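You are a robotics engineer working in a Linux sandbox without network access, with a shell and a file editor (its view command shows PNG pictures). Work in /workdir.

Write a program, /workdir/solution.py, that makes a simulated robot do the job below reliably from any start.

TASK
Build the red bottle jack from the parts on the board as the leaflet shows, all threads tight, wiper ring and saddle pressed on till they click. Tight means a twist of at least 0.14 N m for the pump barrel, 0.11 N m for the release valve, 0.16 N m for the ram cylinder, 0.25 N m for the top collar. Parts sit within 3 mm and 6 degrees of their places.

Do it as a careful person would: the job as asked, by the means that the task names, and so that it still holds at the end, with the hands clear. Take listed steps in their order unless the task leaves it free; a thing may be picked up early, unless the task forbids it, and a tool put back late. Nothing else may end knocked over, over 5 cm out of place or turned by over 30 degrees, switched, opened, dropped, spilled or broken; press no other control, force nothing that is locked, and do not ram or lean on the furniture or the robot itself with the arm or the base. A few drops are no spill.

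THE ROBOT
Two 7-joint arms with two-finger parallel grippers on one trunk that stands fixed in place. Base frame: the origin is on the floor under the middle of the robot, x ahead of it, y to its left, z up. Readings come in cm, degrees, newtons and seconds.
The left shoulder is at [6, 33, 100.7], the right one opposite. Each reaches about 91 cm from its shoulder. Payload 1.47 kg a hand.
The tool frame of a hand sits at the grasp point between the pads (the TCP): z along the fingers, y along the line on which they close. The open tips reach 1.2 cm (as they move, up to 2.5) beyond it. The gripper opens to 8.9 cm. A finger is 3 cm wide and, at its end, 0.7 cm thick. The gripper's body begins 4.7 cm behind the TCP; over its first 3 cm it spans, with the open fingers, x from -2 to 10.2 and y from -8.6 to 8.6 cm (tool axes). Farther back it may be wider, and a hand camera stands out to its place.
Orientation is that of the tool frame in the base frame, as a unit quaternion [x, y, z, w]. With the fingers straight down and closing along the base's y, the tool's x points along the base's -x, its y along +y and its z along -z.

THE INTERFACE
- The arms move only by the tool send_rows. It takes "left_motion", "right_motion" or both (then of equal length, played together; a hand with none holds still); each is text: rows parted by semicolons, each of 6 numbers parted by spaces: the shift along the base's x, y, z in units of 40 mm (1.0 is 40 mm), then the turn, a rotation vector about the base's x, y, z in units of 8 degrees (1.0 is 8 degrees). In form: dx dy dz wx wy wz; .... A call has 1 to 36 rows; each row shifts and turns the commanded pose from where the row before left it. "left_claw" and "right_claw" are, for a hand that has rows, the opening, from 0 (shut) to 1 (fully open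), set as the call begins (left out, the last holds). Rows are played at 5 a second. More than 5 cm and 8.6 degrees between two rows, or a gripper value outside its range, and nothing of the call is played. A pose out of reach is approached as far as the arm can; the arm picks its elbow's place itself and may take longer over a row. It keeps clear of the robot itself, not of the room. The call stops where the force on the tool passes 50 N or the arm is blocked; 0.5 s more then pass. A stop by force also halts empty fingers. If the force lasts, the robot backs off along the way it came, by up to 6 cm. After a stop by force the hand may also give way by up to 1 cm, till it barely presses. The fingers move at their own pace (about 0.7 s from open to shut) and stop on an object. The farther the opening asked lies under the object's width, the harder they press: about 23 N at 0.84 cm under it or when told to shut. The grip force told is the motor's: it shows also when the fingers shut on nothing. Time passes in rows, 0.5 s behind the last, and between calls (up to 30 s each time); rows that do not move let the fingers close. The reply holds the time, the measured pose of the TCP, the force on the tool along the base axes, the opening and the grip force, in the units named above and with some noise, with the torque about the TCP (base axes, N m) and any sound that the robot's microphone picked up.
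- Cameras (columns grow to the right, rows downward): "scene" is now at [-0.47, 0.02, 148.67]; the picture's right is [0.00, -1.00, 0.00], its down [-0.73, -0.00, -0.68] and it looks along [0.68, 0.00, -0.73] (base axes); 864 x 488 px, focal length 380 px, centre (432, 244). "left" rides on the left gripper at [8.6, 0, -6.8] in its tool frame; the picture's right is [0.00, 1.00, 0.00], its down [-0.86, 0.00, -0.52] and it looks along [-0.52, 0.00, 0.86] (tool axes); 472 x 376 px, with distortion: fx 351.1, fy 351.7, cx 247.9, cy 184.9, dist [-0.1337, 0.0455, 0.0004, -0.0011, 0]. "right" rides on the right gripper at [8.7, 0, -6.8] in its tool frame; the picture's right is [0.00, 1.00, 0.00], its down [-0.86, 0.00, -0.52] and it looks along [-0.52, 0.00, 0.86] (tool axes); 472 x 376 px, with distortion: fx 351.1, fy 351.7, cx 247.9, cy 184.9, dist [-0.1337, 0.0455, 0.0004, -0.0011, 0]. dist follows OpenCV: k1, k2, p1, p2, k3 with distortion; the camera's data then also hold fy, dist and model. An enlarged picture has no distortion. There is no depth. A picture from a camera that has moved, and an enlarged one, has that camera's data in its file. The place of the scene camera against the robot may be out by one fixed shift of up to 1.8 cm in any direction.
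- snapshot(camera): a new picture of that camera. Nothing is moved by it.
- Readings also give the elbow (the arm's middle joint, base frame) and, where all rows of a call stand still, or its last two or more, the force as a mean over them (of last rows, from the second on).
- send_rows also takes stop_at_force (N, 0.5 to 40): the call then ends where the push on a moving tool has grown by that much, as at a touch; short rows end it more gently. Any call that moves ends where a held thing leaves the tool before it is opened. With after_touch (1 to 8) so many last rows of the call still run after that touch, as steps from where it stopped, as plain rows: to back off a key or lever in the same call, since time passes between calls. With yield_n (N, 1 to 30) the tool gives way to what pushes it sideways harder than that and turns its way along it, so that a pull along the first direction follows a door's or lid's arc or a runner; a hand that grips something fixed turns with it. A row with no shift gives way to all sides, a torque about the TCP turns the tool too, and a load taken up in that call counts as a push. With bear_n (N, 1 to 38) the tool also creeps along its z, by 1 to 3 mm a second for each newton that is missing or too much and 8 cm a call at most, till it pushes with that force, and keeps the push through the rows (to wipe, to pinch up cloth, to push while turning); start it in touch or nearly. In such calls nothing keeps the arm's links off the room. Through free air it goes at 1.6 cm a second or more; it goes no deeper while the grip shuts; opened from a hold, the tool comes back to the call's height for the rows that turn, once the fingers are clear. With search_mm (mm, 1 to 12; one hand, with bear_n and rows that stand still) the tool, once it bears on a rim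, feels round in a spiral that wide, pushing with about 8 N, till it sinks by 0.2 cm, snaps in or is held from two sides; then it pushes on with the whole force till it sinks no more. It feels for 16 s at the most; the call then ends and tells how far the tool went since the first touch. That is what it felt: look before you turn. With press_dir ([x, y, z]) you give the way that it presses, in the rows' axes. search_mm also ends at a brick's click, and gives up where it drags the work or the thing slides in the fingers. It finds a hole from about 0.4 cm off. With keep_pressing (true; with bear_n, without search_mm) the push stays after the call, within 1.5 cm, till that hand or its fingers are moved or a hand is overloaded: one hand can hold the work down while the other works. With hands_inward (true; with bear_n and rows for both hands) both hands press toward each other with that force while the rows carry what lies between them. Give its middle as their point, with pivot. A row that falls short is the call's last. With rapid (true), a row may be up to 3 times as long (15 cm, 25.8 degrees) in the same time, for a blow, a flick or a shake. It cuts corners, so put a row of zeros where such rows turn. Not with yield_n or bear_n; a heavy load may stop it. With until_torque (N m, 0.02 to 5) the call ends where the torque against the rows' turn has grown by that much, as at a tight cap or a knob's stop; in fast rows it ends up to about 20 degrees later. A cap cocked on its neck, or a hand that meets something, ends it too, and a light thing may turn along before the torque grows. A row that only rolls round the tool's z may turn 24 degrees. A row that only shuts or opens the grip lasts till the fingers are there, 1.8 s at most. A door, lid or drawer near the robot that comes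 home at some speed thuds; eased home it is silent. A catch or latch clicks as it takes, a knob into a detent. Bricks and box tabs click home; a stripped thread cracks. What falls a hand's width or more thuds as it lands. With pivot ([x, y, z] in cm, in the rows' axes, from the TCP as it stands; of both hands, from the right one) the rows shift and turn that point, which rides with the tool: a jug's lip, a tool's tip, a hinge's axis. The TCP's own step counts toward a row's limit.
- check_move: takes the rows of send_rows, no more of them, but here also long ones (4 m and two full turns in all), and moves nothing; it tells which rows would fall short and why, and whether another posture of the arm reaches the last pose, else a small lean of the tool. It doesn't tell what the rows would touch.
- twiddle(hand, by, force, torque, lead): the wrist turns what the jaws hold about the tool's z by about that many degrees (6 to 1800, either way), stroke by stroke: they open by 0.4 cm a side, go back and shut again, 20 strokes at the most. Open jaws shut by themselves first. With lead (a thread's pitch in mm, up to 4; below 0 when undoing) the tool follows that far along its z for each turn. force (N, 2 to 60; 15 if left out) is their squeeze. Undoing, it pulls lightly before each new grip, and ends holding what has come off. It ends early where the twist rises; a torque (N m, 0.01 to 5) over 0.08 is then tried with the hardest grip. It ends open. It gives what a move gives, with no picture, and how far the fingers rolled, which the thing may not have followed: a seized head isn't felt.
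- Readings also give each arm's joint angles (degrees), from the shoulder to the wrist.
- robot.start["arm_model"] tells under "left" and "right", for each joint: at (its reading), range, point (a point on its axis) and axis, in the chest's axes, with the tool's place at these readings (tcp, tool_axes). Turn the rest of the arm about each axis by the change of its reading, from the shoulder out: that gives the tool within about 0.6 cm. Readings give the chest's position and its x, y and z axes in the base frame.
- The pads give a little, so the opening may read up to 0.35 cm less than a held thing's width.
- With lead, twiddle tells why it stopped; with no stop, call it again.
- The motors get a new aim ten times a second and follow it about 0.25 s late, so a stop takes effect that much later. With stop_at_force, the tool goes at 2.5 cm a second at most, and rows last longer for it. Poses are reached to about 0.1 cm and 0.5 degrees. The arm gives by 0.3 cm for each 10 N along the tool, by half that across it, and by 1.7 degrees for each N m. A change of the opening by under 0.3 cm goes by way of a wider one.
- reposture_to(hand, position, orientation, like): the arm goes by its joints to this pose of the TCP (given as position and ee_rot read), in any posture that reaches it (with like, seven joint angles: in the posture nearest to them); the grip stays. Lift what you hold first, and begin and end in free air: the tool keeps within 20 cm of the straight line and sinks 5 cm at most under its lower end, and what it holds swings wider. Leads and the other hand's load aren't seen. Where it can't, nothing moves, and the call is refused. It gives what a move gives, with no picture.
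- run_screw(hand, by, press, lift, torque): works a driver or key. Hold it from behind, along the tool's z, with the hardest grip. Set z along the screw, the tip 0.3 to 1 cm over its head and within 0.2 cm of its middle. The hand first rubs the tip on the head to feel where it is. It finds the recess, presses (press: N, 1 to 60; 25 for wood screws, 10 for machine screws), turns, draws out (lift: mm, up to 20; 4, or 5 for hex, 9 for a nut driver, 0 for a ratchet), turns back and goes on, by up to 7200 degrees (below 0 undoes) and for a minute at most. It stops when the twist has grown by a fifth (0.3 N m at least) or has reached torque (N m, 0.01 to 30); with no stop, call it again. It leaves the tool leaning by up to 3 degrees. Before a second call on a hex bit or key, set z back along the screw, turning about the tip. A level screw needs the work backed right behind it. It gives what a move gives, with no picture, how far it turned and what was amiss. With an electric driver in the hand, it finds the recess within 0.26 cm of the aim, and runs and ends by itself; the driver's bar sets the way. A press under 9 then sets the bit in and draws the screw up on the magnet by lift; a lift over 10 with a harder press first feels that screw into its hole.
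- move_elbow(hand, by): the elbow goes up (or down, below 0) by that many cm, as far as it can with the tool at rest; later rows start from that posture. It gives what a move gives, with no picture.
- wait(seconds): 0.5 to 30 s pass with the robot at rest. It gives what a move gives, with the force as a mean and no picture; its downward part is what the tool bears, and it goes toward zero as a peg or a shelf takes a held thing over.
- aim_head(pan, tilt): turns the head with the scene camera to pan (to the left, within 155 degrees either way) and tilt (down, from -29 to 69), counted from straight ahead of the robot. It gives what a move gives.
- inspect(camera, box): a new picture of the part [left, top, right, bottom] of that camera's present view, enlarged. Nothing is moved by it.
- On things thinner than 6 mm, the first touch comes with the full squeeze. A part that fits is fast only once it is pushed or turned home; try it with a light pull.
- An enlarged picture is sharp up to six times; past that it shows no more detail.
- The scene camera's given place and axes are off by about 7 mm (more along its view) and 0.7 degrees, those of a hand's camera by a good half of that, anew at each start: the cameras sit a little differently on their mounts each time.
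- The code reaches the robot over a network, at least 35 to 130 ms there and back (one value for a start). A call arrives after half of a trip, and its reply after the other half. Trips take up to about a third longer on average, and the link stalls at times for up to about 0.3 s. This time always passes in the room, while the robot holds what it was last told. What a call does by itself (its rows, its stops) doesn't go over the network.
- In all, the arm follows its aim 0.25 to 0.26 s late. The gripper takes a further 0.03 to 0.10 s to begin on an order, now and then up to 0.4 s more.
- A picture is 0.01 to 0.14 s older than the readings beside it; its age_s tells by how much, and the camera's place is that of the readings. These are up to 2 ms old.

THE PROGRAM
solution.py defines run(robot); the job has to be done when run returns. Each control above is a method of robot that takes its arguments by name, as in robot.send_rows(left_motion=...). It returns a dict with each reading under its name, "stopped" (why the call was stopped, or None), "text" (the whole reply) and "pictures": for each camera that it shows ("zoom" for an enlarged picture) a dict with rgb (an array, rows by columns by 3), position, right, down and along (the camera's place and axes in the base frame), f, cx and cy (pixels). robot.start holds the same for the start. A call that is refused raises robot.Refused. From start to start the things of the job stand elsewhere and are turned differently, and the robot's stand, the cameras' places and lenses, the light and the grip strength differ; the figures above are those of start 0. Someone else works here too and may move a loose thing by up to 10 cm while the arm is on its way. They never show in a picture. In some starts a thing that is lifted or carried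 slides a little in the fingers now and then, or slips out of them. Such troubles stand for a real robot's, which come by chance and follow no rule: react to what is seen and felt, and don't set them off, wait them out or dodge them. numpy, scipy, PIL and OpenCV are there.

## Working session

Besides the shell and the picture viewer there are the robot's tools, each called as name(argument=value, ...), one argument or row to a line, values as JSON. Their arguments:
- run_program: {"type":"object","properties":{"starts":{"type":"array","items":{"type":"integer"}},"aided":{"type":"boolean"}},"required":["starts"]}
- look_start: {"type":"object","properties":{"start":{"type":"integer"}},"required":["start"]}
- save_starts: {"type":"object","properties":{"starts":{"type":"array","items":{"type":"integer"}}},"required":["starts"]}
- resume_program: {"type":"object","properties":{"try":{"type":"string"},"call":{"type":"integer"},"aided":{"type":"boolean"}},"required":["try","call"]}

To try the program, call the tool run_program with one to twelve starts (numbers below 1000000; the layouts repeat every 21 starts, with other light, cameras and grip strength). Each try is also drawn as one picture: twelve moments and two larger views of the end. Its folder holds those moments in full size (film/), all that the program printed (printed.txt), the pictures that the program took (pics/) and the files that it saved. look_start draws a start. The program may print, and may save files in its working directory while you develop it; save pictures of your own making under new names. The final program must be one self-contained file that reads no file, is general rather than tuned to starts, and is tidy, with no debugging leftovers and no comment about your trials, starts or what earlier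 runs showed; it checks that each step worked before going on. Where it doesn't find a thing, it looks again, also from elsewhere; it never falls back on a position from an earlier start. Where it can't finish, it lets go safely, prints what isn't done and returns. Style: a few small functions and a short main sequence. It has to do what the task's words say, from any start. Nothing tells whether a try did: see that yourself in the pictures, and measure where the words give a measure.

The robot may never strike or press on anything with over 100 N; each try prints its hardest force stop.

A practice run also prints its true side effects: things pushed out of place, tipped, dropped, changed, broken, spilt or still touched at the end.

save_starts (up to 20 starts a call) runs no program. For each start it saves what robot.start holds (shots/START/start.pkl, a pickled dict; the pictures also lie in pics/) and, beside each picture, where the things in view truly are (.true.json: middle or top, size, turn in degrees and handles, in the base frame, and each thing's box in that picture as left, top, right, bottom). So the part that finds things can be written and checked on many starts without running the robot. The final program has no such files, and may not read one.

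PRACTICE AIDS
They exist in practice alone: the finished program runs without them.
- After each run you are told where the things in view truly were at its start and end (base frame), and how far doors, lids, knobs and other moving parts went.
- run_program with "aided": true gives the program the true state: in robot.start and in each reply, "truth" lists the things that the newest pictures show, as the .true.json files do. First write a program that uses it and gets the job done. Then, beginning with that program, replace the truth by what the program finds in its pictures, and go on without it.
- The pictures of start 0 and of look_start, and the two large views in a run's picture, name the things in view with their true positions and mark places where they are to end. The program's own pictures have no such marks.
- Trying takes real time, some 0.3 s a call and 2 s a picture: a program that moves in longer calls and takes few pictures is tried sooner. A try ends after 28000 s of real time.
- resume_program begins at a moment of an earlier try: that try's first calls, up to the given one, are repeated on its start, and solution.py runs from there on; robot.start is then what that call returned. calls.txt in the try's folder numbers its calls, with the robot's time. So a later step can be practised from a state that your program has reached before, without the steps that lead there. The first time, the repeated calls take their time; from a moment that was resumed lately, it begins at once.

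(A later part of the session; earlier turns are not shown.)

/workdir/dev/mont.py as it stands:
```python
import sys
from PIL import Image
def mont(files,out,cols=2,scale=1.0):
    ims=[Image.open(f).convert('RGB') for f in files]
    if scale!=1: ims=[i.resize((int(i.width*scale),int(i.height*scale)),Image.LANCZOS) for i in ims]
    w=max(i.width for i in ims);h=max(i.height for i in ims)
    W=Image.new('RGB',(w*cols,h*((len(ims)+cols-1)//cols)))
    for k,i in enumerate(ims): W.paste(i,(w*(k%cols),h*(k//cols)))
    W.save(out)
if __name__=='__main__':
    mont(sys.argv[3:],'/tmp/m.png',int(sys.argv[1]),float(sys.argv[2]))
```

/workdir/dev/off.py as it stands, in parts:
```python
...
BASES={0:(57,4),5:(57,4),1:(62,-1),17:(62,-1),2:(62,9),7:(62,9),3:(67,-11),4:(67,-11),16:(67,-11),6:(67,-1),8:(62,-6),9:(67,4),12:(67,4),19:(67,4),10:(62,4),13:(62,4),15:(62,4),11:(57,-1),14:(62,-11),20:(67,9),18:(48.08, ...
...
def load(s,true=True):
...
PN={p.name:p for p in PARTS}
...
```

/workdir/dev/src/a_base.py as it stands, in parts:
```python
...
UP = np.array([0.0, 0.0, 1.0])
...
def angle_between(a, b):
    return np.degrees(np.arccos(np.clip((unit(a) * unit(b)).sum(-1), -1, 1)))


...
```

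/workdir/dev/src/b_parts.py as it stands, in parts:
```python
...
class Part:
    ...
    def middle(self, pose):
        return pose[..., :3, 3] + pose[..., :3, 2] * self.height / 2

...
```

```bash
cd /workdir/dev; cat src/e_fit.py src/f_find.py src/z_dev.py; cat off.py
```

```text
# ---------------------------------------------------------------- fitting shapes to pictures

LEVEL = np.eye(6)[[0, 1, 5]]


def visible_edges(pieces, pose, view, others, spacing):
    """Points of a shape's outline that a view can show, and the way outward at each, in the shape's frame."""
    eye = carry(inverse(pose), [view.eye])[0]
    points, outward = map(np.vstack, zip(*[piece.outline(eye, spacing) for piece in pieces]))
    seen = ~hidden(pieces, points, eye)
    seen[seen] = view.shows(carry(pose, points[seen]), others)
    return points[seen], outward[seen]


def nearest_edges(view, points, outward, reach):
    """For each point of an outline, how far outward the picture has an edge, and how clear that is."""
    step = np.maximum(0.6 * length(points - view.eye)[:, None] / view.focal[0], reach / 5)
    middle = view.pixels(points)
    across = view.pixels(points + step * outward) - middle
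    along = view.pixels(points + step * unit(np.cross(outward, points - view.eye))) - middle
    line = (middle[:, None] + np.arange(-13, 14)[:, None] * across[:, None]).astype('f4')
    tones = sum(sample(view.tones, line + side * along[:, None].astype('f4')) for side in (-1.5, 1.5))
    slope = length(tones[:, 4:] + tones[:, 3:-1] - tones[:, 1:-3] - tones[:, :-4]) / (tones[..., :1].mean(1) + 40)
    before, here, after = slope[:, :-2], slope[:, 1:-1], slope[:, 2:]
    clear = (here > before) * (here >= after) * here ** 2 / (here * slope.max(1, keepdims=True) + 0.15 ** 2)
    best = np.arange(len(points)), (clear * np.exp(-np.arange(-10, 11) ** 2 / 50)).argmax(1)
    between = (after[best] - before[best]) / (4 * here[best] - 2 * before[best] - 2 * after[best] + 1e-9)
    return (best[1] - 10 + between.clip(-1, 1)) * step[:, 0], clear[best]


def fit(pieces, pose, views, others, reaches, spacing, freedom=np.eye(6)):
    """The pose near a guess at which a shape's outline lies on the pictures' edges, and the share that does.

    Each round looks for edges within one of the reaches. The rows of freedom are the twists it may use."""
    centre = [np.mean([piece.pose[:3, 3] for piece in pieces], axis=0)]
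    for count, reach in enumerate(reaches):
        if count % 3 == 0:
            edges = [(view, *visible_edges(pieces, pose, view, others, spacing)) for view in views]
        placed = [(view, carry(pose, points), outward @ pose[:3, :3].T) for view, points, outward in edges if len(points)]
        if not placed:
            return pose, 0.0
        points, outward, offset, clear = map(np.concatenate, zip(*[(*edge[1:], *nearest_edges(*edge, reach)) for edge in placed]))
        middle = carry(pose, centre)[0]
        effect, change = np.c_[outward, np.cross(points - middle, outward)] @ freedom.T, np.zeros(len(freedom))
        for scale in (2, 1, 0.5, 0.4):
            weight = clear / (1 + ((offset - effect @ change) / (scale * reach)) ** 2) ** 2
            change = np.linalg.solve(effect.T * weight @ effect + 0.2 * np.eye(len(change)), effect.T * weight @ offset)
        twist = change @ freedom
        pose = shift(*middle + twist[:3]) @ turn(*np.degrees(twist[3:])) @ shift(*-middle) @ pose
    fit.last = carry(inverse(pose), points), outward @ pose[:3, :3], offset - effect @ change, clear  # DEV
    return pose, np.sum(clear * np.exp(-0.5 * ((offset - effect @ change) / (0.8 * reach)) ** 2)) / (len(points) + 6 / spacing)


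# ---------------------------------------------------------------- finding things

COLOURS = ('red', 'blue', 'yellow', 'steel', 'black')
FIELD = np.array([[-21.0, -42.0, BENCH], [27.0, 42.0, 15.0]])
CELL = 0.3
GROUND = np.dstack(np.meshgrid(*[np.arange(low, high - 0.01, CELL) for low, high in FIELD.T[:2]], [0], indexing='ij'))


def ramp(values, low, high):
    return np.clip((values - low) / (high - low), 0, 1)


def colour_layers(view):
    """How well each pixel fits each of the parts' colours, judged against the board's own colour."""
    red, green, blue = np.moveaxis(np.log(cv2.GaussianBlur(view.rgb.astype('f4'), (0, 0), 1) + 12) - view.board_colour, -1, 0)
    reddish, yellowish, light = red - green, green - blue, (red + green) / 2
    is_blue = ramp(red - blue, -0.65, -0.85)
    grey = ramp(red - blue, 0, -0.5) * (1 - is_blue)
    return np.dstack([ramp(reddish, 0.22, 0.45), is_blue, ramp(red - blue, 0.06, 0.2) * (yellowish > 0), grey,
                      grey * ramp(light, 0, -0.9)]).astype('f4')


def sweep(views, pictures, heights, cell):
    """For each height, the sum of the views' pictures as they fall on that level of the field."""
    rows, columns, _ = np.rint(np.ptp(FIELD, axis=0) / cell).astype(int)
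    pictures = [picture * view.unblocked[..., None] for view, picture in zip(views, pictures)]
    for z in heights:
        level = np.array([[0, cell, FIELD[0, 0]], [cell, 0, FIELD[0, 1]], [0, 0, z], [0, 0, 1]])
        yield sum(cv2.warpPerspective(picture, view.matrix @ inverse(view.pose)[:3] @ level, (columns, rows),
                                      flags=cv2.INTER_LINEAR | cv2.WARP_INVERSE_MAP) for view, picture in zip(views, pictures))


def colour_volume(views):
    """For each colour and each point of the field, the share of the views that show that colour there."""
    pictures = [np.dstack([view.colours, view.unblocked]) for view in views]
    levels = sweep(views, pictures, np.arange(*FIELD[:, 2], CELL), CELL)
    return np.stack([np.moveaxis(level[..., :-1] / (level[..., -1:] + 0.3), -1, 0) for level in levels], axis=1)


def relief(views):
    """The height of each cell of the field: the level at which the views' fine detail agrees best."""
    pictures = []
    for view in views:
        scale = view.focal[0] / length(view.eye)
        smooth = cv2.GaussianBlur(np.log(view.rgb.astype('f4') + 12), (0, 0), 0.08 * scale)
        detail = smooth - cv2.GaussianBlur(smooth, (0, 0), 0.3 * scale)
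        detail /= np.sqrt(cv2.GaussianBlur(length(detail) ** 2, (0, 0), 0.3 * scale) + 0.02 ** 2)[..., None]
        pictures.append(np.dstack([detail, length(detail) ** 2]))
    heights, agreement = np.arange(BENCH, 6, 0.2), []
    for level in sweep(views, pictures, heights, CELL / 2):
        joint, own = (cv2.GaussianBlur(power, (0, 0), 2)[::2, ::2] for power in (length(level[..., :3]) ** 2, level[..., 3]))
        agreement.append((joint - own) / (own + 1))
    return ndimage.median_filter(np.where(np.max(agreement, 0) > 1.2, heights[np.argmax(agreement, 0)], BENCH), 5)


def resting_places(fixtures):
    """The heights on which a part may rest, each with the cells of the field where it can."""
    x, y, _ = np.moveaxis(GROUND, -1, 0)
    free = (x > BENCH_EDGE) & (x < 22) & (np.abs(y) < 40) & (distance(fixtures + BASE, GROUND + 0.1 * UP) > 0.3)
    beyond = np.abs(BOARD.local(GROUND))[..., :2] - BOARD.half[:2]
    beyond = beyond.max(-1)
    return [(BENCH, free & (beyond > 0)), (0, free & (beyond < 1.5)),
            (1.2, free & (distance(HOLDERS, GROUND + UP) < 1.8))]


def likely_poses(part, volume, places, tilt, headings):
    """The poses of one tilt at which the part's shape matches a lump of its colours, as (score, pose)."""
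    size = np.max([piece.size for piece in part.pieces], axis=0) * [1, 1, 0] + 0.7
    points = np.random.default_rng(0).uniform(-size, size + part.height * UP, (4000, 3))
    gaps = np.array([np.maximum(piece.distance(points), piece.bore - length(points[:, :2]) if piece.bore > part.height else -9)
                     for piece in part.pieces])
    inside, around = np.flatnonzero(gaps.min(0) < -0.08)[:40], np.flatnonzero(np.abs(gaps.min(0) - 0.45) < 0.2)[:80]
    colours = np.array([COLOURS.index(piece.colour) for piece in part.pieces])[gaps.argmin(0)]
    rows, columns, margin = *volume.shape[2:], int(8.5 / CELL)
    padded = {colour: np.pad(volume[colour], ((0, 20), (margin, margin), (margin, margin)), 'edge') for colour in set(colours)}

    def mean(pose, chosen):
        both = carry(pose, np.vstack([points[chosen], points[chosen] * [-1, -1, 1]]))
        cells = np.rint((both - BENCH * UP) / CELL).astype(int) + [margin, margin, 0]
        above = [padded[colour][z, x:x + rows, y:y + columns] for colour, (x, y, z) in zip(np.tile(colours[chosen], 2), cells) if z > 0]
        return sum(above) / len(above)

    found = []
    for turned in turn(z=np.arange(headings) * 360 / headings + 90) @ turn(y=tilt) @ shift(0, 0, -part.height / 2):
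        for floor, area in places:
            pose = raised(turned, floor - carry(turned, points[gaps.min(0) < 0])[:, 2].min())
            match = (mean(pose, inside) - 0.95 * mean(pose, around)) * area
            peaks = (match == cv2.dilate(match, np.ones((7, 7)))) & (match > 0.25 * match.max())
            order = np.argsort(-match[peaks])[:12]
            found += zip(match[peaks][order], shift(*GROUND[peaks][order].T) @ pose)
    return found


def colour_contrast(part, pose, views, others):
    """How much better the part's colours fit just inside its outline than just outside."""
    steps = [np.zeros(1)]
    for view in views:
        points, outward = visible_edges(part.pieces, pose, view, others, 0.4)
        eye = carry(inverse(pose), [view.eye])[0]
        if len(points):
            colour = np.array([COLOURS.index(piece.colour) for piece in part.pieces])[
                np.argmin([piece.distance(points - 0.15 * outward) for piece in part.pieces], axis=0)]
            inner, outer = (sample(view.colours, view.pixels(carry(pose, points + step * outward))) for step in (-0.18, 0.3))
            against_air = ~hidden(part.pieces, points + 0.3 * outward + 9 * unit(points - eye), eye)
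            steps.append((inner - outer)[np.arange(len(points)), colour][against_air])
    return np.concatenate(steps).mean()


def refine(part, guess, views, others):
    """The pose of a resting part near a guess, and a score: edges, colours and touching the ground all count."""
    pose, share = fit(part.pieces, guess, views, others, (0.5, 0.4, 0.3, 0.2, 0.15, 0.1), part.spacing)
    gap = distance(others, carry(pose, part.skin)).min()
    return share + min(colour_contrast(part, pose, views, others), 0.5) - 0.5 * ramp(abs(gap), 0.15, 0.7), pose


def dropped(part, pose, others):
    """The pose moved up or down a little, till the part just rests on something."""
    lifts = np.arange(-1.5, 0.5, 0.05)
    gaps = distance(others, carry(raised(pose, lifts), part.skin)).min(1)
    return raised(pose, lifts[np.argmax(gaps > -0.04)]) if gaps.max() > -0.04 else pose


def alike(part, pose, other):
    return length(part.middle(pose) - part.middle(other)) < 1 and angle_between(pose[:3, 2], other[:3, 2]) < 35


def distinct(part, matches):
    """The poses of (score, pose) matches, best first, without those that repeat a better one."""
    kept = []
    for _, pose in sorted(matches, key=lambda match: -match[0]):
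        if not any(alike(part, pose, other) for other in kept):
            kept.append(pose)
            yield pose


def search(part, views, volume, places, others):
    """The best matches of a part in the views, as (score, pose)."""
    guesses, rough = [part.home] * (part.home is not None), []
    for tilt, headings, count in ((0, 1, 8), (180, 1, 3), (25, 8, 3), (55, 12, 4), (88, 16 + 2 * int(part.height), 8)):
        poses = distinct(part, likely_poses(part, volume, places, tilt, headings))
        guesses += itertools.islice((pose for pose in poses if distance(others, part.middle(pose)) > 0.2), count)
    for guess in guesses:
        useful = [view for view in views if view.shows(part.middle(guess)[None], others)[0]][:10]
        pose, share = fit(part.pieces, dropped(part, guess, others), useful, (), (0.6, 0.4, 0.2), 1.5 * part.spacing, LEVEL)
        rough.append((share + min(colour_contrast(part, pose, useful, ()), 0.5), pose))
    return [refine(part, pose, views, others) for pose in itertools.islice(distinct(part, rough), 6)]


import pickle, time  # DEV
np.set_printoptions(suppress=True, precision=2, linewidth=200)  # DEV
def trace(*a): print(*[round(float(v), 2) if isinstance(v, (float, np.floating)) else v for v in a], flush=True)  # DEV
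import sys,os,glob
for f in sorted(glob.glob('/workdir/dev/src/*.py')): exec(compile(open(f).read(),f,'exec'))
BASES={0:(57,4),5:(57,4),1:(62,-1),17:(62,-1),2:(62,9),7:(62,9),3:(67,-11),4:(67,-11),16:(67,-11),6:(67,-1),8:(62,-6),9:(67,4),12:(67,4),19:(67,4),10:(62,4),13:(62,4),15:(62,4),11:(57,-1),14:(62,-11),20:(67,9),18:(48.08,53.74)}
def true_board(s): return shift(*BASES[s%21],87.4)@turn(z=45*(s%21==18))
def load(s,true=True):
    B,log,TR=pickle.load(open(f'/workdir/dev/data/s{s}.pkl','rb'))
    views=[View(c,p) for c,p in log]
    for v in views:v.pose=inverse(B)@v.given
    f=f'/workdir/dev/data/m{s}.pkl'
    if not os.path.exists(f): pickle.dump(calibrate(views),open(f,'wb'))
    M=pickle.load(open(f,'rb'));T=true_board(s)
    for v in views:v.pose=inverse(T if true else B)@v.given@M[v.camera]
    C=np.eye(4);C[:3]=np.transpose([[0,1,0],[-.8561,0,-.5168],LENS_AXIS,LENS])
    for v in views:
        if v.camera!='scene': v.blockers=[q.at(inverse(T if true else B)@v.given@inverse(C)) for q in hand_solids(8.89)[:6]]
    P=carry(np.eye(4) if true else inverse(B)@T,np.transpose(grid(np.arange(-12,6,1.5),np.arange(-27,28,1.5),[0.])))
    for cam in M:
        c=np.median(np.vstack([np.log(sample(v.rgb,v.pixels(P[v.shows(P)])).astype('f4')+12) for v in views if v.camera==cam]),0)
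        for v in views:
            if v.camera==cam:v.board_colour=c
    truth={n:(carry(inverse(T),[t['centre']])[0],t.get('tilt'),t.get('yaw')) for n,t in TR.items() if 'centre' in t}
    return views,truth,inverse(B)@T
def save(name,rgb): cv2.imwrite(name,np.ascontiguousarray(np.clip(rgb,0,255).astype('u1')[...,::-1]))
def draw(views,items,half,n=7,size=230,others=(),c=None):
    c=carry(items[0][1],[np.mean([p.pose[:3,3] for p in items[0][0]],0)])[0] if c is None else c;out=[]
    for v in views:
        q=v.pixels(c);k=half*v.focal[0]/length(v.eye-c)
        if v.shows(c[None])[0] or len(views)<=n:
            M=np.array([[2*k/size,0,q[0]-k],[0,2*k/size,q[1]-k]]);im=cv2.warpAffine(v.rgb,M,(size,size),flags=cv2.INTER_CUBIC|cv2.WARP_INVERSE_MAP)
            for (pieces,pose),col in zip(items,itertools.cycle([(0,255,0),(255,0,255),(0,255,255)])):
                P,_=visible_edges(pieces,pose,v,others,half/12)
                for u in (v.pixels(carry(pose,P))-q+k)*size/2/k: cv2.circle(im,tuple(int(x) for x in (u*8).clip(-1e5,1e5)),6,col,-1,cv2.LINE_AA,3)
            out.append(im)
    return np.hstack((out+[np.zeros((size,size,3),'u1')]*n)[:n])
PN={p.name:p for p in PARTS}
if __name__=='__main__':
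    for s in map(int,sys.argv[1:]): load(s)
```

```bash
cd /workdir/dev; sed -n '/^def run/,$p' survey_prog.py; grep -n "^def \|^class \|^SURVEY" survey_prog.py | tail -20; cat det.py; ls; ls ../runs | head -60
```

```text
def run(robot):
    t0=time.time()
    arms=[Arm(robot,n) for n in('left','right')]
    v=View('scene',robot.start['pictures']['scene']); ahead=v.eye+90*v.pose[:3,2]
    for a in arms:
        a.go(raised(a.pose,max(0,119-a.pose[2,3])),a.parking_pose(ahead))
    v0=View('scene',robot.snapshot(camera='scene')['pictures']['scene'])
    B=find_board(v0); trace(B[:3,3],heading(B[:3,0]),time.time()-t0)
    d=carry(B,[[-2,0,0]])[0]-v0.eye
    robot.aim_head(pan=float(heading(d)),tilt=float(angle_between(d,UP)-90))
    views=[];log=[];TR={}
    def shot(cam,box=None):
        r=robot.snapshot(camera=cam) if box is None else robot.inspect(camera=cam,box=[int(x) for x in box])
        p=list(r['pictures'].values())[0];log.append((cam,p));TR.update({t['name']:t for t in r.get('truth',[])})
        v=View(cam,p);v.pose=inverse(B)@v.given;views.append(v);return v
    w=shot('scene')
    for y in(22,0,-22):
        q=w.pixels(np.transpose(grid([-18,17],[y-17,y+17],[-1.4,4])));shot('scene',np.r_[q.min(0).clip(0),np.minimum(q.max(0),[864,488])])
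    for a in arms:a.from_robot=inverse(B)
    able=[a for a in arms if length(a.shoulder[:2])<84]
    kin=[]
    for side in(1,-1):
        a=max(able,key=lambda a:a.side*side)
        for x,y,roll,least in SURVEY:
            t=np.array([x,y*side,0.]);b=heading(t-a.shoulder)
            for lean in range(least,60,3):
                T=tool_pose(t,carry(turn(z=b),[[0,-lean,0]])[0],b+roll*side)
                dist=38
                while True:
                    G=T@shift(*-(LENS+dist*LENS_AXIS))
                    if G[2,3]>(29 if G[1,3]>19 and G[0,3]>-22 else 21):break
                    dist+=1
                if a.posture(G)[2]<61.5:break
            if not a.can_follow([G]): trace('skip',x,y,roll,lean,a.posture(G)[2:]);continue
            a.go(G);a.rest(1);shot(a.name)
        a.go(a.parking_pose(np.zeros(3)))
    pass
    pickle.dump((B,log,TR),open('survey.pkl','wb'))
53:def unit(vectors):
57:def wrap(angle):
61:def heading(vector):
65:def angle_between(a, b):
69:def rotation_vector(pose):
73:def lean_to(axis):
78:def raised(pose, height):
82:def grid(*values):
89:def block(x, y, z, radius=0.0, frame=np.eye(4)):
95:def distance(solids, points, far=12.0):
116:def tip_reach(opening):
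121:def tool_pose(point, lean, roll):
126:class Arm:
252:def sample(image, pixels):
260:class View:
291:def find_board(view):
324:def calibrate(views):
363:def trace(*a): print(*[round(float(v), 2) if isinstance(v, (float, np.floating)) else v for v in a], flush=True)  # DEV
364:SURVEY=((-7,27,-110,0),(8,26,-40,12),(-5,27,10,25),(4,25,80,12),(-8,16,140,0),(6,9,50,20),(-6,8,-20,28),(2,6,-100,8))
365:def run(robot):
from rank import *
ORDER=['oil tank','top collar','ram','wiper ring','release valve','tank seal','ram cylinder','check valve','saddle','pump plunger','pump barrel']
for s in map(int,sys.argv[1:]):
    views,truth,_=load(s);views=views[1:];G,R,B=pickle.load(open(f'data/g{s}.pkl','rb'));t0=time.time()
    L,q=max((fit(LEAFLET,shift(x,y),views,[],(2,2,1,.5,.3,.2),1,LEVEL) for x in(-4,-1) for y in range(50,61,3)),key=lambda r:r[1])
    line=f'{s:2} L{q*100:.0f} {length((L[:3,3]-truth["jack leaflet"][0])[:2]) if "jack leaflet" in truth else -1:.1f}'
    V=colour_volume(views);fx=VICE+[q.at(L) for q in LEAFLET];pl=resting_places(fx);others=fx+BASE+HOLDERS+[BOARD,BENCH_TOP]
    for n in ORDER:
        p=PN[n];F=sorted(search(p,views,V,pl,others),key=lambda m:-m[0]);c,t,_=truth[n];ok=[length(p.middle(f[1])-c)<.4 and (abs(angle_between(f[1][:3,2],UP)-t)<15 or n in SYM and abs(angle_between(f[1][:3,2],-UP)-t)<15) and (t in(0,180) or same(p,f[1],G[n],1,35)) for f in F]
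        g=lambda L:'%3.0f'%(L[0][0]*100) if L else ' - '
        line+=f'|{"" if ok[0] else "!!"}{n[-4:]} '+g([f for f,o in zip(F,ok) if o])+' '+g([f for f,o in zip(F,ok) if not o])
        others=others+p.solids(G[n])
    print(line,round(time.time()-t0),flush=True)
ba0.py
col.py
cover.py
crop.py
data
det.py
det1.py
dims.py
gt.py
lib0.py
lib1.py
meas.py
mont.py
off.py
ov.py
ov2.py
rank.py
src
st.py
survey_prog.py
tab.py
003_start0
004_start0
005_start0
006_start11
007_start11
008_start11
009_start10
009_start18
009_start6
010_start0
010_start1
010_start10
010_start2
010_start3
010_start4
010_start5
010_start6
010_start7
010_start8
010_start9
011_start11
011_start12
011_start13
011_start14
011_start15
011_start16
011_start17
011_start18
011_start19
011_start20
```

View /workdir/start0/pics/000_scene.png

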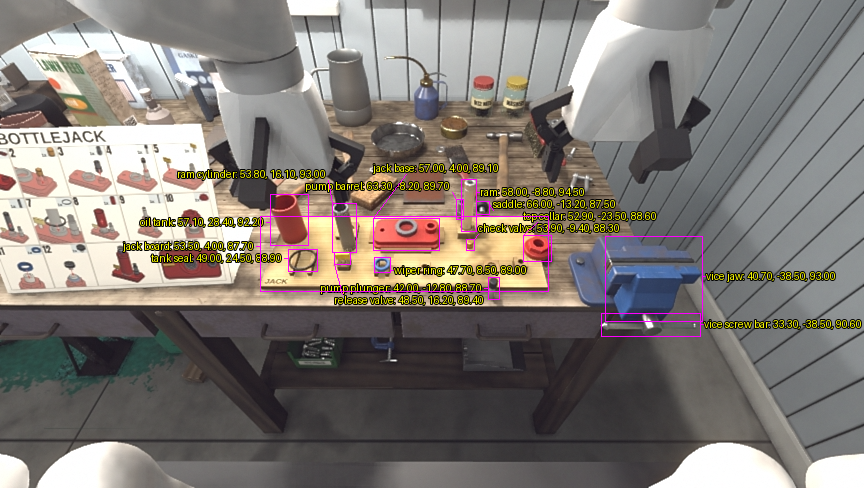

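```bash
cd /workdir/dev; ls ../runs/008_start11 ../runs/003_start0 ../runs/003_start0/pics | head -50; head -c 2500 ../runs/008_start11/calls.txt; echo; tail -c 2500 ../runs/008_start11/printed.txt
```

```text
../runs/003_start0:
calls.txt
film
film.png
pics
printed.txt
solution.py

../runs/003_start0/pics:
000_left.json
000_left.png
000_right.json
000_right.png
000_scene.json
000_scene.png
003_scene.json
003_scene.png
004_zoom.json
004_zoom.png
005_zoom.json
005_zoom.png
006_zoom.json
006_zoom.png
007_zoom.json
007_zoom.png
008_zoom.json
008_zoom.png
009_zoom.json
009_zoom.png

../runs/008_start11:
calls.txt
film
film.png
pics
printed.txt
solution.py
1 2.8 s send_rows
2 3.7 s send_rows
3 5.3 s send_rows
4 6.6 s send_rows
5 7.6 s send_rows
6 8.3 s send_rows
7 9.5 s send_rows
8 10.3 s send_rows
9 11.1 s send_rows
10 12.0 s send_rows
11 13.4 s send_rows
12 15.5 s send_rows
13 17.7 s send_rows
14 19.4 s send_rows
15 20.4 s send_rows
16 21.1 s send_rows
17 21.9 s send_rows
18 22.6 s send_rows
19 23.4 s send_rows
20 31.8 s send_rows
21 32.8 s send_rows
22 34.1 s send_rows
23 34.2 s snapshot
24 35.2 s send_rows
25 38.1 s send_rows
26 39.5 s send_rows
27 40.4 s send_rows
28 41.2 s send_rows
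29 42.0 s send_rows
30 42.7 s send_rows
31 43.5 s send_rows
32 44.4 s send_rows
33 45.8 s send_rows
34 47.9 s send_rows
35 51.5 s send_rows
36 55.2 s send_rows
37 57.0 s send_rows
38 57.9 s send_rows
39 75.3 s send_rows
40 78.3 s send_rows
41 78.3 s snapshot
42 79.7 s send_rows
43 82.0 s send_rows
44 83.0 s send_rows
45 83.8 s send_rows
46 84.5 s send_rows
47 85.3 s send_rows
48 86.0 s send_rows
49 87.2 s send_rows
50 90.1 s send_rows
51 91.5 s send_rows
52 93.9 s send_rows
53 94.8 s send_rows
54 95.6 s send_rows
55 96.7 s send_rows
56 99.7 s send_rows
57 101.1 s send_rows
58 103.4 s send_rows
59 104.4 s send_rows
60 105.1 s send_rows
61 105.9 s send_rows
62 106.6 s send_rows
63 107.4 s send_rows
64 108.4 s send_rows
65 111.3 s send_rows
66 111.4 s snapshot
67 112.7 s send_rows
68 115.2 s send_rows
69 116.2 s send_rows
70 117.0 s send_rows
71 118.1 s send_rows
72 121.1 s send_rows
73 122.4 s send_rows
74 124.8 s send_rows
75 125.8 s send_rows
76 126.7 s send_rows
77 129.8 s send_rows
78 129.8 s snapshot
79 131.8 s send_rows
80 133.8 s send_rows
81 135.7 s send_rows
82 137.7 s send_rows
83 139.6 s send_rows
84 141.6 s send_rows
85 143.5 s send_rows
86 143.6 s snapshot
87 144.5 s send_rows
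88 146.6 s send_rows
89 146.6 s snapshot
90 147.8 s send_rows
91 148.7 s send_rows
92 153.7 s send_rows
93 154.8 s send_rows
94 155.6 s send_rows
95 156.4 s send_rows
96 157.1 s send_rows
97 157.9 s send_rows
98 158.6 s send_rows
99 159.6 s send_rows
100 161.5 s send_rows
101 163.6 s send_rows
102 164.6 s send_rows
103 165.5 s send_rows
104 166.3 s send_rows
105 167.0 s send_rows
106 167.8 s send_rows
107 168.6 s send_rows
108 169.3 s send_rows
109 173.5 s send_rows
110 174.6 s send_rows
111 175.6 s send_rows
112 175.6 s snapshot
113 178.8 s send_rows
114 179.7 s send_rows
115 181.0 s send_rows
116 181.7 s send_rows
117 182.5 s send_rows
118 183.2 s send_rows
119 184.0 s send_rows
120 184.8 s send_rows
121 185.5 s send_rows
122 186.5 s send
he hardest at 56 N']
right go [ 57.   -1.  102.6] stopped None err 10.61 [12.0, 23.2, 23.6, 63.0, -8.3, 94.0, -139.2] ['right hand out of reach, approached as far as the arm can: row 1 (row 1: the arm would meet the other arm; short by 2.6 cm and 1.0 degrees)', 'stops so far: 1, the hardest at 56 N']
right go [ 57.   -1.  102.6] stopped None err 10.61 [12.0, 23.2, 23.6, 63.0, -8.3, 94.0, -139.2] ['right hand out of reach, approached as far as the arm can: row 1 (row 1: the arm would meet the other arm; short by 2.7 cm and 1.0 degrees)', 'stops so far: 1, the hardest at 56 N']
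right go [ 57.   -1.  102.6] stopped None err 10.61 [12.0, 23.2, 23.6, 63.0, -8.3, 94.0, -139.2] ['right hand out of reach, approached as far as the arm can: row 1 (row 1: the arm would meet the other arm; short by 2.6 cm and 1.0 degrees)', 'stops so far: 1, the hardest at 56 N']
   settle 4 [-0.44 -4.69  9.51]
down foot 5.00 [-1.88 -7.02  1.59] w 2.93 F [0.3, 0.2, -2.8] Tz 0.01 ['the right tool went since the first touch: [-1.47, -2.38, -8.04]', 'stops so far: 1, the hardest at 56 N']
stroke 0 foot 4.01 q7 -85.6 w 2.93 F [-0.1, -0.2, -3.2] Tz 0.05 ['stops so far: 1, the hardest at 56 N', 'stopped in row 5 (right hand): the torque grew by the amount asked; the commanded pose is now the measured one']
   TRUE ram cylinder [54.0, -8.1] -48.0 9 3.8
   TRUE ram cylinder [54.0, -8.2] -48.0 8 3.8
more q7 -85.8 w 2.93 F [0.6, 0.6, -4.0] Tz 0.05 ['stops so far: 1, the hardest at 56 N']
more q7 -83.5 w 2.93 F [-3.0, 0.5, -4.6] Tz 0.25 ['stops so far: 1, the hardest at 56 N']
more q7 -80.9 w 2.93 F [-6.5, 0.6, -4.8] Tz 0.51 ['stops so far: 1, the hardest at 56 N']
more q7 -78.5 w 2.93 F [-7.6, 1.1, -4.0] Tz 0.7 ['stops so far: 1, the hardest at 56 N']
more q7 -76.0 w 2.93 F [-9.8, 1.3, -4.8] Tz 0.91 ['stops so far: 1, the hardest at 56 N']
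more q7 -73.7 w 2.93 F [-13.1, 1.4, -4.5] Tz 1.23 ['stops so far: 1, the hardest at 56 N']
more q7 -71.4 w 2.93 F [-15.6, 1.6, -5.6] Tz 1.42 ['stops so far: 1, the hardest at 56 N']
   TRUE ram cylinder [53.5, -7.5] -63.0 6 3.6
right go [ 54.1  -7.4 112. ] stopped stopped in row 4 (right hand): the arm was blocked (hand on the other arm); the commanded pose is now the measured one err 6.07 [20.3, 27.2, 13.9, 63.7, -9.2, 105.7, -69.8] ['stops so far: 2, the hardest at 56 N', 'stopped in row 4 (right hand): the arm was blocked (hand on the other arm); the commanded pose is now the measured one']
   TRUE ram cylinder [47.8, -12.1] -61.0 90 -0.4
545.228545665741
```

```bash
cd /workdir/dev; cat > /tmp/t.py <<'E'
from off import *
for s in range(21):
    G,_,B=pickle.load(open(f'data/g{s}.pkl','rb'))
    print(s,BASES[s],' '.join(f"{n.split()[-1][:3] if n!='check valve' else 'chk'}({PN[n].middle(p)[0]:.0f},{PN[n].middle(p)[1]:.0f},{p[2,3]:.1f}{'' if angle_between(p[:3,2],UP)<9 else ' T%.0f'%angle_between(p[:3,2],UP)})" for n,p in G.items() if n in PN and n not in('ram','tank seal','wiper ring','release valve')))
E
PYTHONPATH=. python /tmp/t.py
```

```text
Traceback (most recent call last):
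  File "/tmp/t.py", line 1, in <module>
    from off import *
  File "/workdir/dev/off.py", line 2, in <module>
    for f in sorted(glob.glob('/workdir/dev/src/*.py')): exec(compile(open(f).read(),f,'exec'))
                                                         ~~~~^^^^^^^^^^^^^^^^^^^^^^^^^^^^^^^^^^
  File "/workdir/dev/src/a_base.py", line 12, in <module>
    import cv2
ModuleNotFoundError: No module named 'cv2'
```

```bash
cd /workdir/dev; echo $PYTHONPATH; cp /tmp/t.py t.py; python t.py; cat ../runs/008_start11/solution.py | head -150
```

```text
0 (57, 4) chk(-3,-13,-0.1) bar(6,-12,-0.1) plu(-15,-17,-1.5) cyl(-3,12,-0.0) tan(0,24,-0.0) col(-4,-28,0.1) sad(9,-17,-0.0 T89)
1 (62, -1) chk(-15,14,-1.4) bar(1,-31,-1.4) plu(1,-26,-0.1) cyl(14,27,-1.3) tan(-0,25,0.1) col(10,-11,-1.4) sad(-15,-8,-1.4)
2 (62, 9) chk(9,-15,-1.0 T86) bar(-12,-24,-0.1) plu(-14,-11,-1.5) cyl(-13,-5,0.0) tan(5,22,0.1) col(-6,-32,-0.6 T17) sad(11,-2,-1.5)
3 (67, -11) chk(-4,14,-0.0) bar(-7,-8,-0.1) plu(-12,-31,-1.6) cyl(8,34,0.1 T91) tan(1,22,0.1) col(10,-12,-1.5) sad(-4,28,-0.0 T10)
4 (67, -11) chk(-15,-13,-1.4 T11) bar(-8,-7,-0.1) plu(10,-13,-1.6) cyl(-15,14,-1.5) tan(3,24,0.1) col(-3,-27,-0.0) sad(6,13,-0.1)
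5 (57, 4) chk(-15,12,-0.8 T85) bar(5,-14,-0.0) plu(9,-13,-1.5) cyl(-3,11,-0.1) tan(4,23,0.0) col(1,-31,-1.4) sad(11,-3,-1.5)
6 (67, -1) chk(-9,-0,-0.1) bar(-15,-31,-1.5) plu(-16,-14,-1.4) cyl(-4,27,-0.0) tan(3,23,0.0) col(4,-29,-0.1 T33) sad(-13,12,-0.0 T9)
7 (62, 9) chk(8,-26,-1.5) bar(-15,-20,-1.5) plu(9,-19,-0.9 T86) cyl(11,19,-1.4) tan(0,26,0.1) col(-5,-31,-1.4) sad(3,-30,-1.5 T10)
8 (62, -6) chk(-5,-20,-0.0) bar(-3,-32,-0.3 T91) plu(-5,-11,-0.2) cyl(9,23,-1.4) tan(-1,18,0.0) col(5,-23,-0.0) sad(9,-5,-1.4)
9 (67, 4) chk(-15,6,-1.2 T79) bar(10,-7,-1.5) plu(-15,-3,-1.6) cyl(-3,27,-0.0) tan(4,22,0.1) col(4,-23,-0.1) sad(-3,-19,-0.0)
10 (62, 4) chk(-7,-31,-1.5) bar(-12,-9,-0.0) plu(-13,-2,-0.4 T72) cyl(5,10,-0.0) tan(5,21,0.1) col(-2,-32,-1.4) sad(-16,18,-0.2 T79)
11 (57, -1) chk(-15,17,-1.4) bar(-15,4,-1.4) plu(5,-10,-0.0) cyl(-3,-14,-0.0) tan(3,27,0.2) col(4,-28,0.0) sad(9,-13,-1.5)
12 (67, 4) chk(-10,0,-0.1) bar(-1,-33,-0.4 T90) plu(-14,-31,-1.1 T84) cyl(-4,27,0.0) tan(4,22,0.1) col(-3,-20,-0.0) sad(9,-19,-1.0 T54)
13 (62, 4) chk(8,-4,-1.0 T84) bar(-2,10,-0.1) plu(-12,-30,-1.5) cyl(-15,13,-1.4) tan(15,19,1.3 T90) col(5,-27,0.0) sad(-15,-4,-1.0 T56)
14 (62, -11) chk(-4,-10,-0.1 T10) bar(-15,-26,-1.5) plu(-2,-22,-0.2) cyl(-15,6,-1.4) tan(5,21,0.1) col(4,-27,-0.1) sad(-12,-6,0.0)
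15 (62, 4) chk(-16,-3,-1.4) bar(-6,-12,-0.1) plu(-14,-29,-1.6) cyl(-3,14,-0.0) tan(4,19,0.1) col(7,-27,-0.4 T25) sad(-1,-28,-0.0 T10)
16 (67, -11) chk(-16,12,-0.8 T78) bar(9,-25,-0.3 T92) plu(-7,-5,-0.2) cyl(5,17,-0.0) tan(6,25,0.0) col(2,-19,-0.0) sad(-6,33,1.0 T179)
17 (62, -1) chk(9,-27,-1.6) bar(-15,-26,-1.5) plu(5,-9,-0.2) cyl(-8,27,-0.1) tan(12,19,1.2 T90) col(-0,-29,-0.4 T23) sad(-12,-2,-0.1)
18 (48.08, 53.74) chk(-3,10,-0.0) bar(-10,-8,-0.1) plu(-14,-13,-1.6) cyl(-15,0,-1.4) tan(15,21,1.3 T90) col(-11,-33,-0.3 T23) sad(-3,-34,0.8 T175)
19 (67, 4) chk(3,-27,0.0) bar(-8,-27,-0.0) plu(-5,-23,-0.1) cyl(-15,24,-1.4) tan(14,22,1.3 T90) col(-8,-13,0.0) sad(-11,-2,-0.0)
20 (67, 9) chk(-2,-27,-0.0) bar(-13,-10,-0.1) plu(-16,-21,-1.5) cyl(5,10,-0.0) tan(5,19,0.0) col(4,-19,-0.0) sad(-15,20,-1.5)
import numpy as np, time, pickle
from scipy.spatial.transform import Rotation as Rot
DOWN=np.diag([-1.,1,-1])
def rz(a): return Rot.from_euler('z',a,degrees=True).as_matrix()
def ry(a): return Rot.from_euler('y',a,degrees=True).as_matrix()
def rx(a): return Rot.from_euler('x',a,degrees=True).as_matrix()
class Hand:
    def __init__(s,robot,name):
        s.robot,s.name=robot,name; s.take(robot.start); s.cp,s.cR=s.p.copy(),s.R.copy()
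    def take(s,r):
        s.r=r; n=s.name
        s.p=np.array(r[n+'_position']); s.R=Rot.from_quat(r[n+'_ee_rot']).as_matrix(); s.w=r[n+'_gripper_width']; s.F=np.array(r[n+'_wrist_force']); s.q=r[n+'_joint angles']
        return r
    def rows(s,rows,claw=None,**kw):
        a={s.name+'_motion':';'.join(' '.join('%.4f'%v for v in np.r_[np.array(r[:3])/4,np.array(r[3:])/8]) for r in rows)}
        if claw is not None: a[s.name+'_claw']=float(np.clip(claw/8.9,0,1))
        return s.take(s.robot.send_rows(**a,**kw))
    def go(s,p,R=None,claw=None,step=3.5,rest=1,**kw):
        R=s.R if R is None else R
        d=np.array(p)-s.p; w=Rot.from_matrix(R@s.R.T).as_rotvec(degrees=True)
        n=int(max(1,np.ceil(np.linalg.norm(d)/step),np.ceil(np.linalg.norm(w)/8)))
        r=s.rows([np.r_[d,w]/n]*n+[np.zeros(6)]*rest,claw,**kw)
        e=np.linalg.norm(s.p-p)
        if e>0.5 and not kw: print(s.name,'go',np.round(p,1),'stopped',r['stopped'],'err',round(e,2),s.q, extra(r))
        return r
    def say(s,tag=''):
        r=s.r;n=s.name
        print(tag,'t',r['time'],'p',r[n+'_position'],'w',s.w,'F',r[n+'_wrist_force'],'T',r[n+'_torque'],'g',r[n+'_finger_force'],'q7',s.q[-1],[e[:230] for e in extra(r)])
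def extra(r):
    return [l for l in r['text'].split('\n') if not l.startswith(('left_','right_','time','chest','head pan','left joints','right joints'))]
def proj(pic,P):
    d=np.asarray(P,float)-pic['position']; x=d@pic['right']/(d@pic['along']); y=d@pic['down']/(d@pic['along'])
    if 'dist' in pic:
        k1,k2,p1,p2,k3=pic['dist']; r=x*x+y*y; g=1+k1*r+k2*r*r
        x,y=x*g+2*p1*x*y+p2*(r+2*x*x),y*g+p1*(r+2*y*y)+2*p2*x*y
    return np.stack([pic['cx']+pic['f']*x,pic['cy']+pic.get('fy',pic['f'])*y],-1)
def campose(h):
    pic=dict(h.robot.start['pictures'][h.name]); R0=Rot.from_quat(h.robot.start[h.name+'_ee_rot']).as_matrix(); p0=np.array(h.robot.start[h.name+'_position'])
    M=h.R@R0.T
    pic['position']=h.p+M@(pic['position']-p0)
    for k in('right','down','along'): pic[k]=M@pic[k]
    return pic
def zoom(robot,cam,pic,P,half):
    u=proj(pic,P); r=half*pic['f']/((np.asarray(P)-pic['position'])@pic['along']); H,W=pic['rgb'].shape[:2]
    box=[int(max(0,u[0]-r)),int(max(0,u[1]-r)),int(min(W,u[0]+r)),int(min(H,u[1]+r))]
    return robot.inspect(camera=cam,box=box)
CAMP=np.array([8.65,0,-6.8]); CAMD=np.array([-.516,0,.856])
def viewpose(P,R,dist): return np.array(P)-R@(CAMP+CAMD*dist)
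def tip(w): return 1.2+np.sqrt(5.5**2-(3.5465-(8.89-w)/2)**2)-4.2039
def truth(h,name):
    r=h.robot.snapshot(camera=h.name)
    for t in r['truth']:
        if t['name']==name: print('   TRUE',name,t['centre'][:2],t['yaw'],t['tilt'],round(t['foot_top_z'][0]-87.4,1)); return t
    print('   TRUE none',name)
Z=np.zeros(6)
def brief(h,tag):
    r=h.r;n=h.name
    print(tag,'w',h.w,'F',r[n+'_wrist_force'],'Tz',r[n+'_torque'][2],[e[:130] for e in extra(r)])
def settle(h,p,R):
    for k in range(5):
        h.go(p,R,rest=0 if k else 1)
        if np.linalg.norm(h.p-p)<.05: break
    if np.linalg.norm(h.p-p)>.08: print('   settle',k,np.round(h.p-p,2))
def goyaw(h,p,yaw,**kw):
    n=int(np.ceil(abs(yaw-h.yaw)/150))or 1; p0=h.p.copy();y0=h.yaw
    for k in range(1,n+1): h.go(p0+(np.array(p)-p0)*k/n,rz(y0+(yaw-y0)*k/n)@DOWN,rest=0,**kw)
    h.yaw=yaw
def pick(h,t,yaw,w,depth,safe,off=0,pitch=0):
    R=rz(yaw)@DOWN@ry(pitch)
    p=np.r_[t['centre'][:2],t['foot_top_z'][1]-depth]-R[:,2]*tip(w)+R[:,0]*off
    h.go([*h.p[:2],max(safe,h.p[2])])
    goyaw(h,[*p[:2],safe],yaw,claw=w+1.2); h.go(p+[0,0,3],R); settle(h,p,R)
    h.rows([Z],claw=0);brief(h,'== shut '+t['name'])
    h.go([*p[:2],safe],R,rest=0);h.rows([Z]*8);brief(h,'lifted')
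    return R.T@(p-[*t['centre'][:2],t['foot_top_z'][0]])
def foot(h,d): return (h.p-h.R@d)[2]-87.4
def put(h,xy,z,d,yaw,safe,pitch=0,f=6,search=3):
    R=rz(yaw)@DOWN@ry(pitch); p=np.r_[xy,z+87.4]+R@d
    if pitch==0: goyaw(h,[*p[:2],safe],yaw)
    else: h.go([*p[:2],safe],R)
    h.go(p+[0,0,.8],R,step=1.5); settle(h,p+[0,0,.25],R)
    h.rows([Z]*10,bear_n=f,press_dir=[0,0,-1],**({'search_mm':search} if search else {}));brief(h,'down foot %.2f %s'%(foot(h,d),np.round(h.p-p,2)))
def leave(h,w,name,safe):
    h.rows([Z],claw=w+1);h.go([*h.p[:2],safe],rest=1);truth(h,name)
def screw(h,xy,d,name,w,tq,lead=.15):
    p=h.p.copy();R=h.R.copy();p[:2]=xy;off=0
    for k in range(20):
        z0=h.p[2]
        h.rows([[0,0,0,0,0,-15]]*12,bear_n=6,until_torque=tq);brief(h,'stroke %d foot %.2f q7 %s'%(k,foot(h,d),h.q[-1]))
        if k%3==0:truth(h,name)
        if h.r['stopped']: break
        p[2]=h.p[2]
        h.rows([Z],claw=w+1.2)
        up=2.2 if w<1 else .3
        h.rows([[0,0,up,0,0,0]]+[[0,0,0,0,0,22.5]]*8)
        settle(h,p,R);h.rows([Z],claw=0)
    truth(h,name)
    for k in range(7):
        h.rows([[0,0,0,0,0,-3*(k>0)]]+[Z]*6);brief(h,'more q7 %s'%h.q[-1])
    truth(h,name)
    h.yaw+=(Rot.from_matrix(h.R@R.T@rz(90)).as_rotvec(degrees=True)[2]-90)
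def run(robot):
    T={t['name']:t for t in robot.start['truth']}
    L,Rr=Hand(robot,'left'),Hand(robot,'right');L.yaw=Rr.yaw=0
    B=np.array([57,-1.]);t0=time.time()
    Rr.go([25,-45,125])
    d=pick(L,T['check valve'],0,1.5,.8,102,.5); put(L,B+[0,-5.2],3.4,d,0,102); leave(L,1.5,'check valve',102)
    d=pick(L,T['pump barrel'],90,2.0,1.5,104); put(L,B+[0,-5.2],3.4,d,330,104)
    print('CALLS',L.r['time'])
    screw(L,B+[0,-5.2],d,'pump barrel',2.1,.14)
    leave(L,2,'pump barrel',108)
    goyaw(L,[25,40,125],0)
    d=pick(Rr,T['pump plunger'],-145,1.7,1.4,110); put(Rr,B+[0,-5.2],7.4,d,-180,110); leave(Rr,1.7,'pump plunger',108)
    goyaw(Rr,[35,-40,120],-90)
    d=pick(L,T['release valve'],90,.6,1.0,104); put(L,B+[0,5.2],2.0,d,210,104)
    screw(L,B+[0,5.2],d,'release valve',.7,.11)
    leave(L,.7,'release valve',108)
    goyaw(L,[25,40,125],0)
    d=pick(Rr,T['ram cylinder'],0,3,2,112); put(Rr,B,3.3,d,-10,112)
    screw(Rr,B,d,'ram cylinder',3,.16)
    leave(Rr,3,'ram cylinder',112)
    goyaw(Rr,[35,-40,120],-90)
    print(time.time()-t0)
```

```bash
cd /workdir/dev; python mont.py 2 0.9 ../runs/003_start0/pics/00[4-9]_zoom.png
```

```text
(no output)
```

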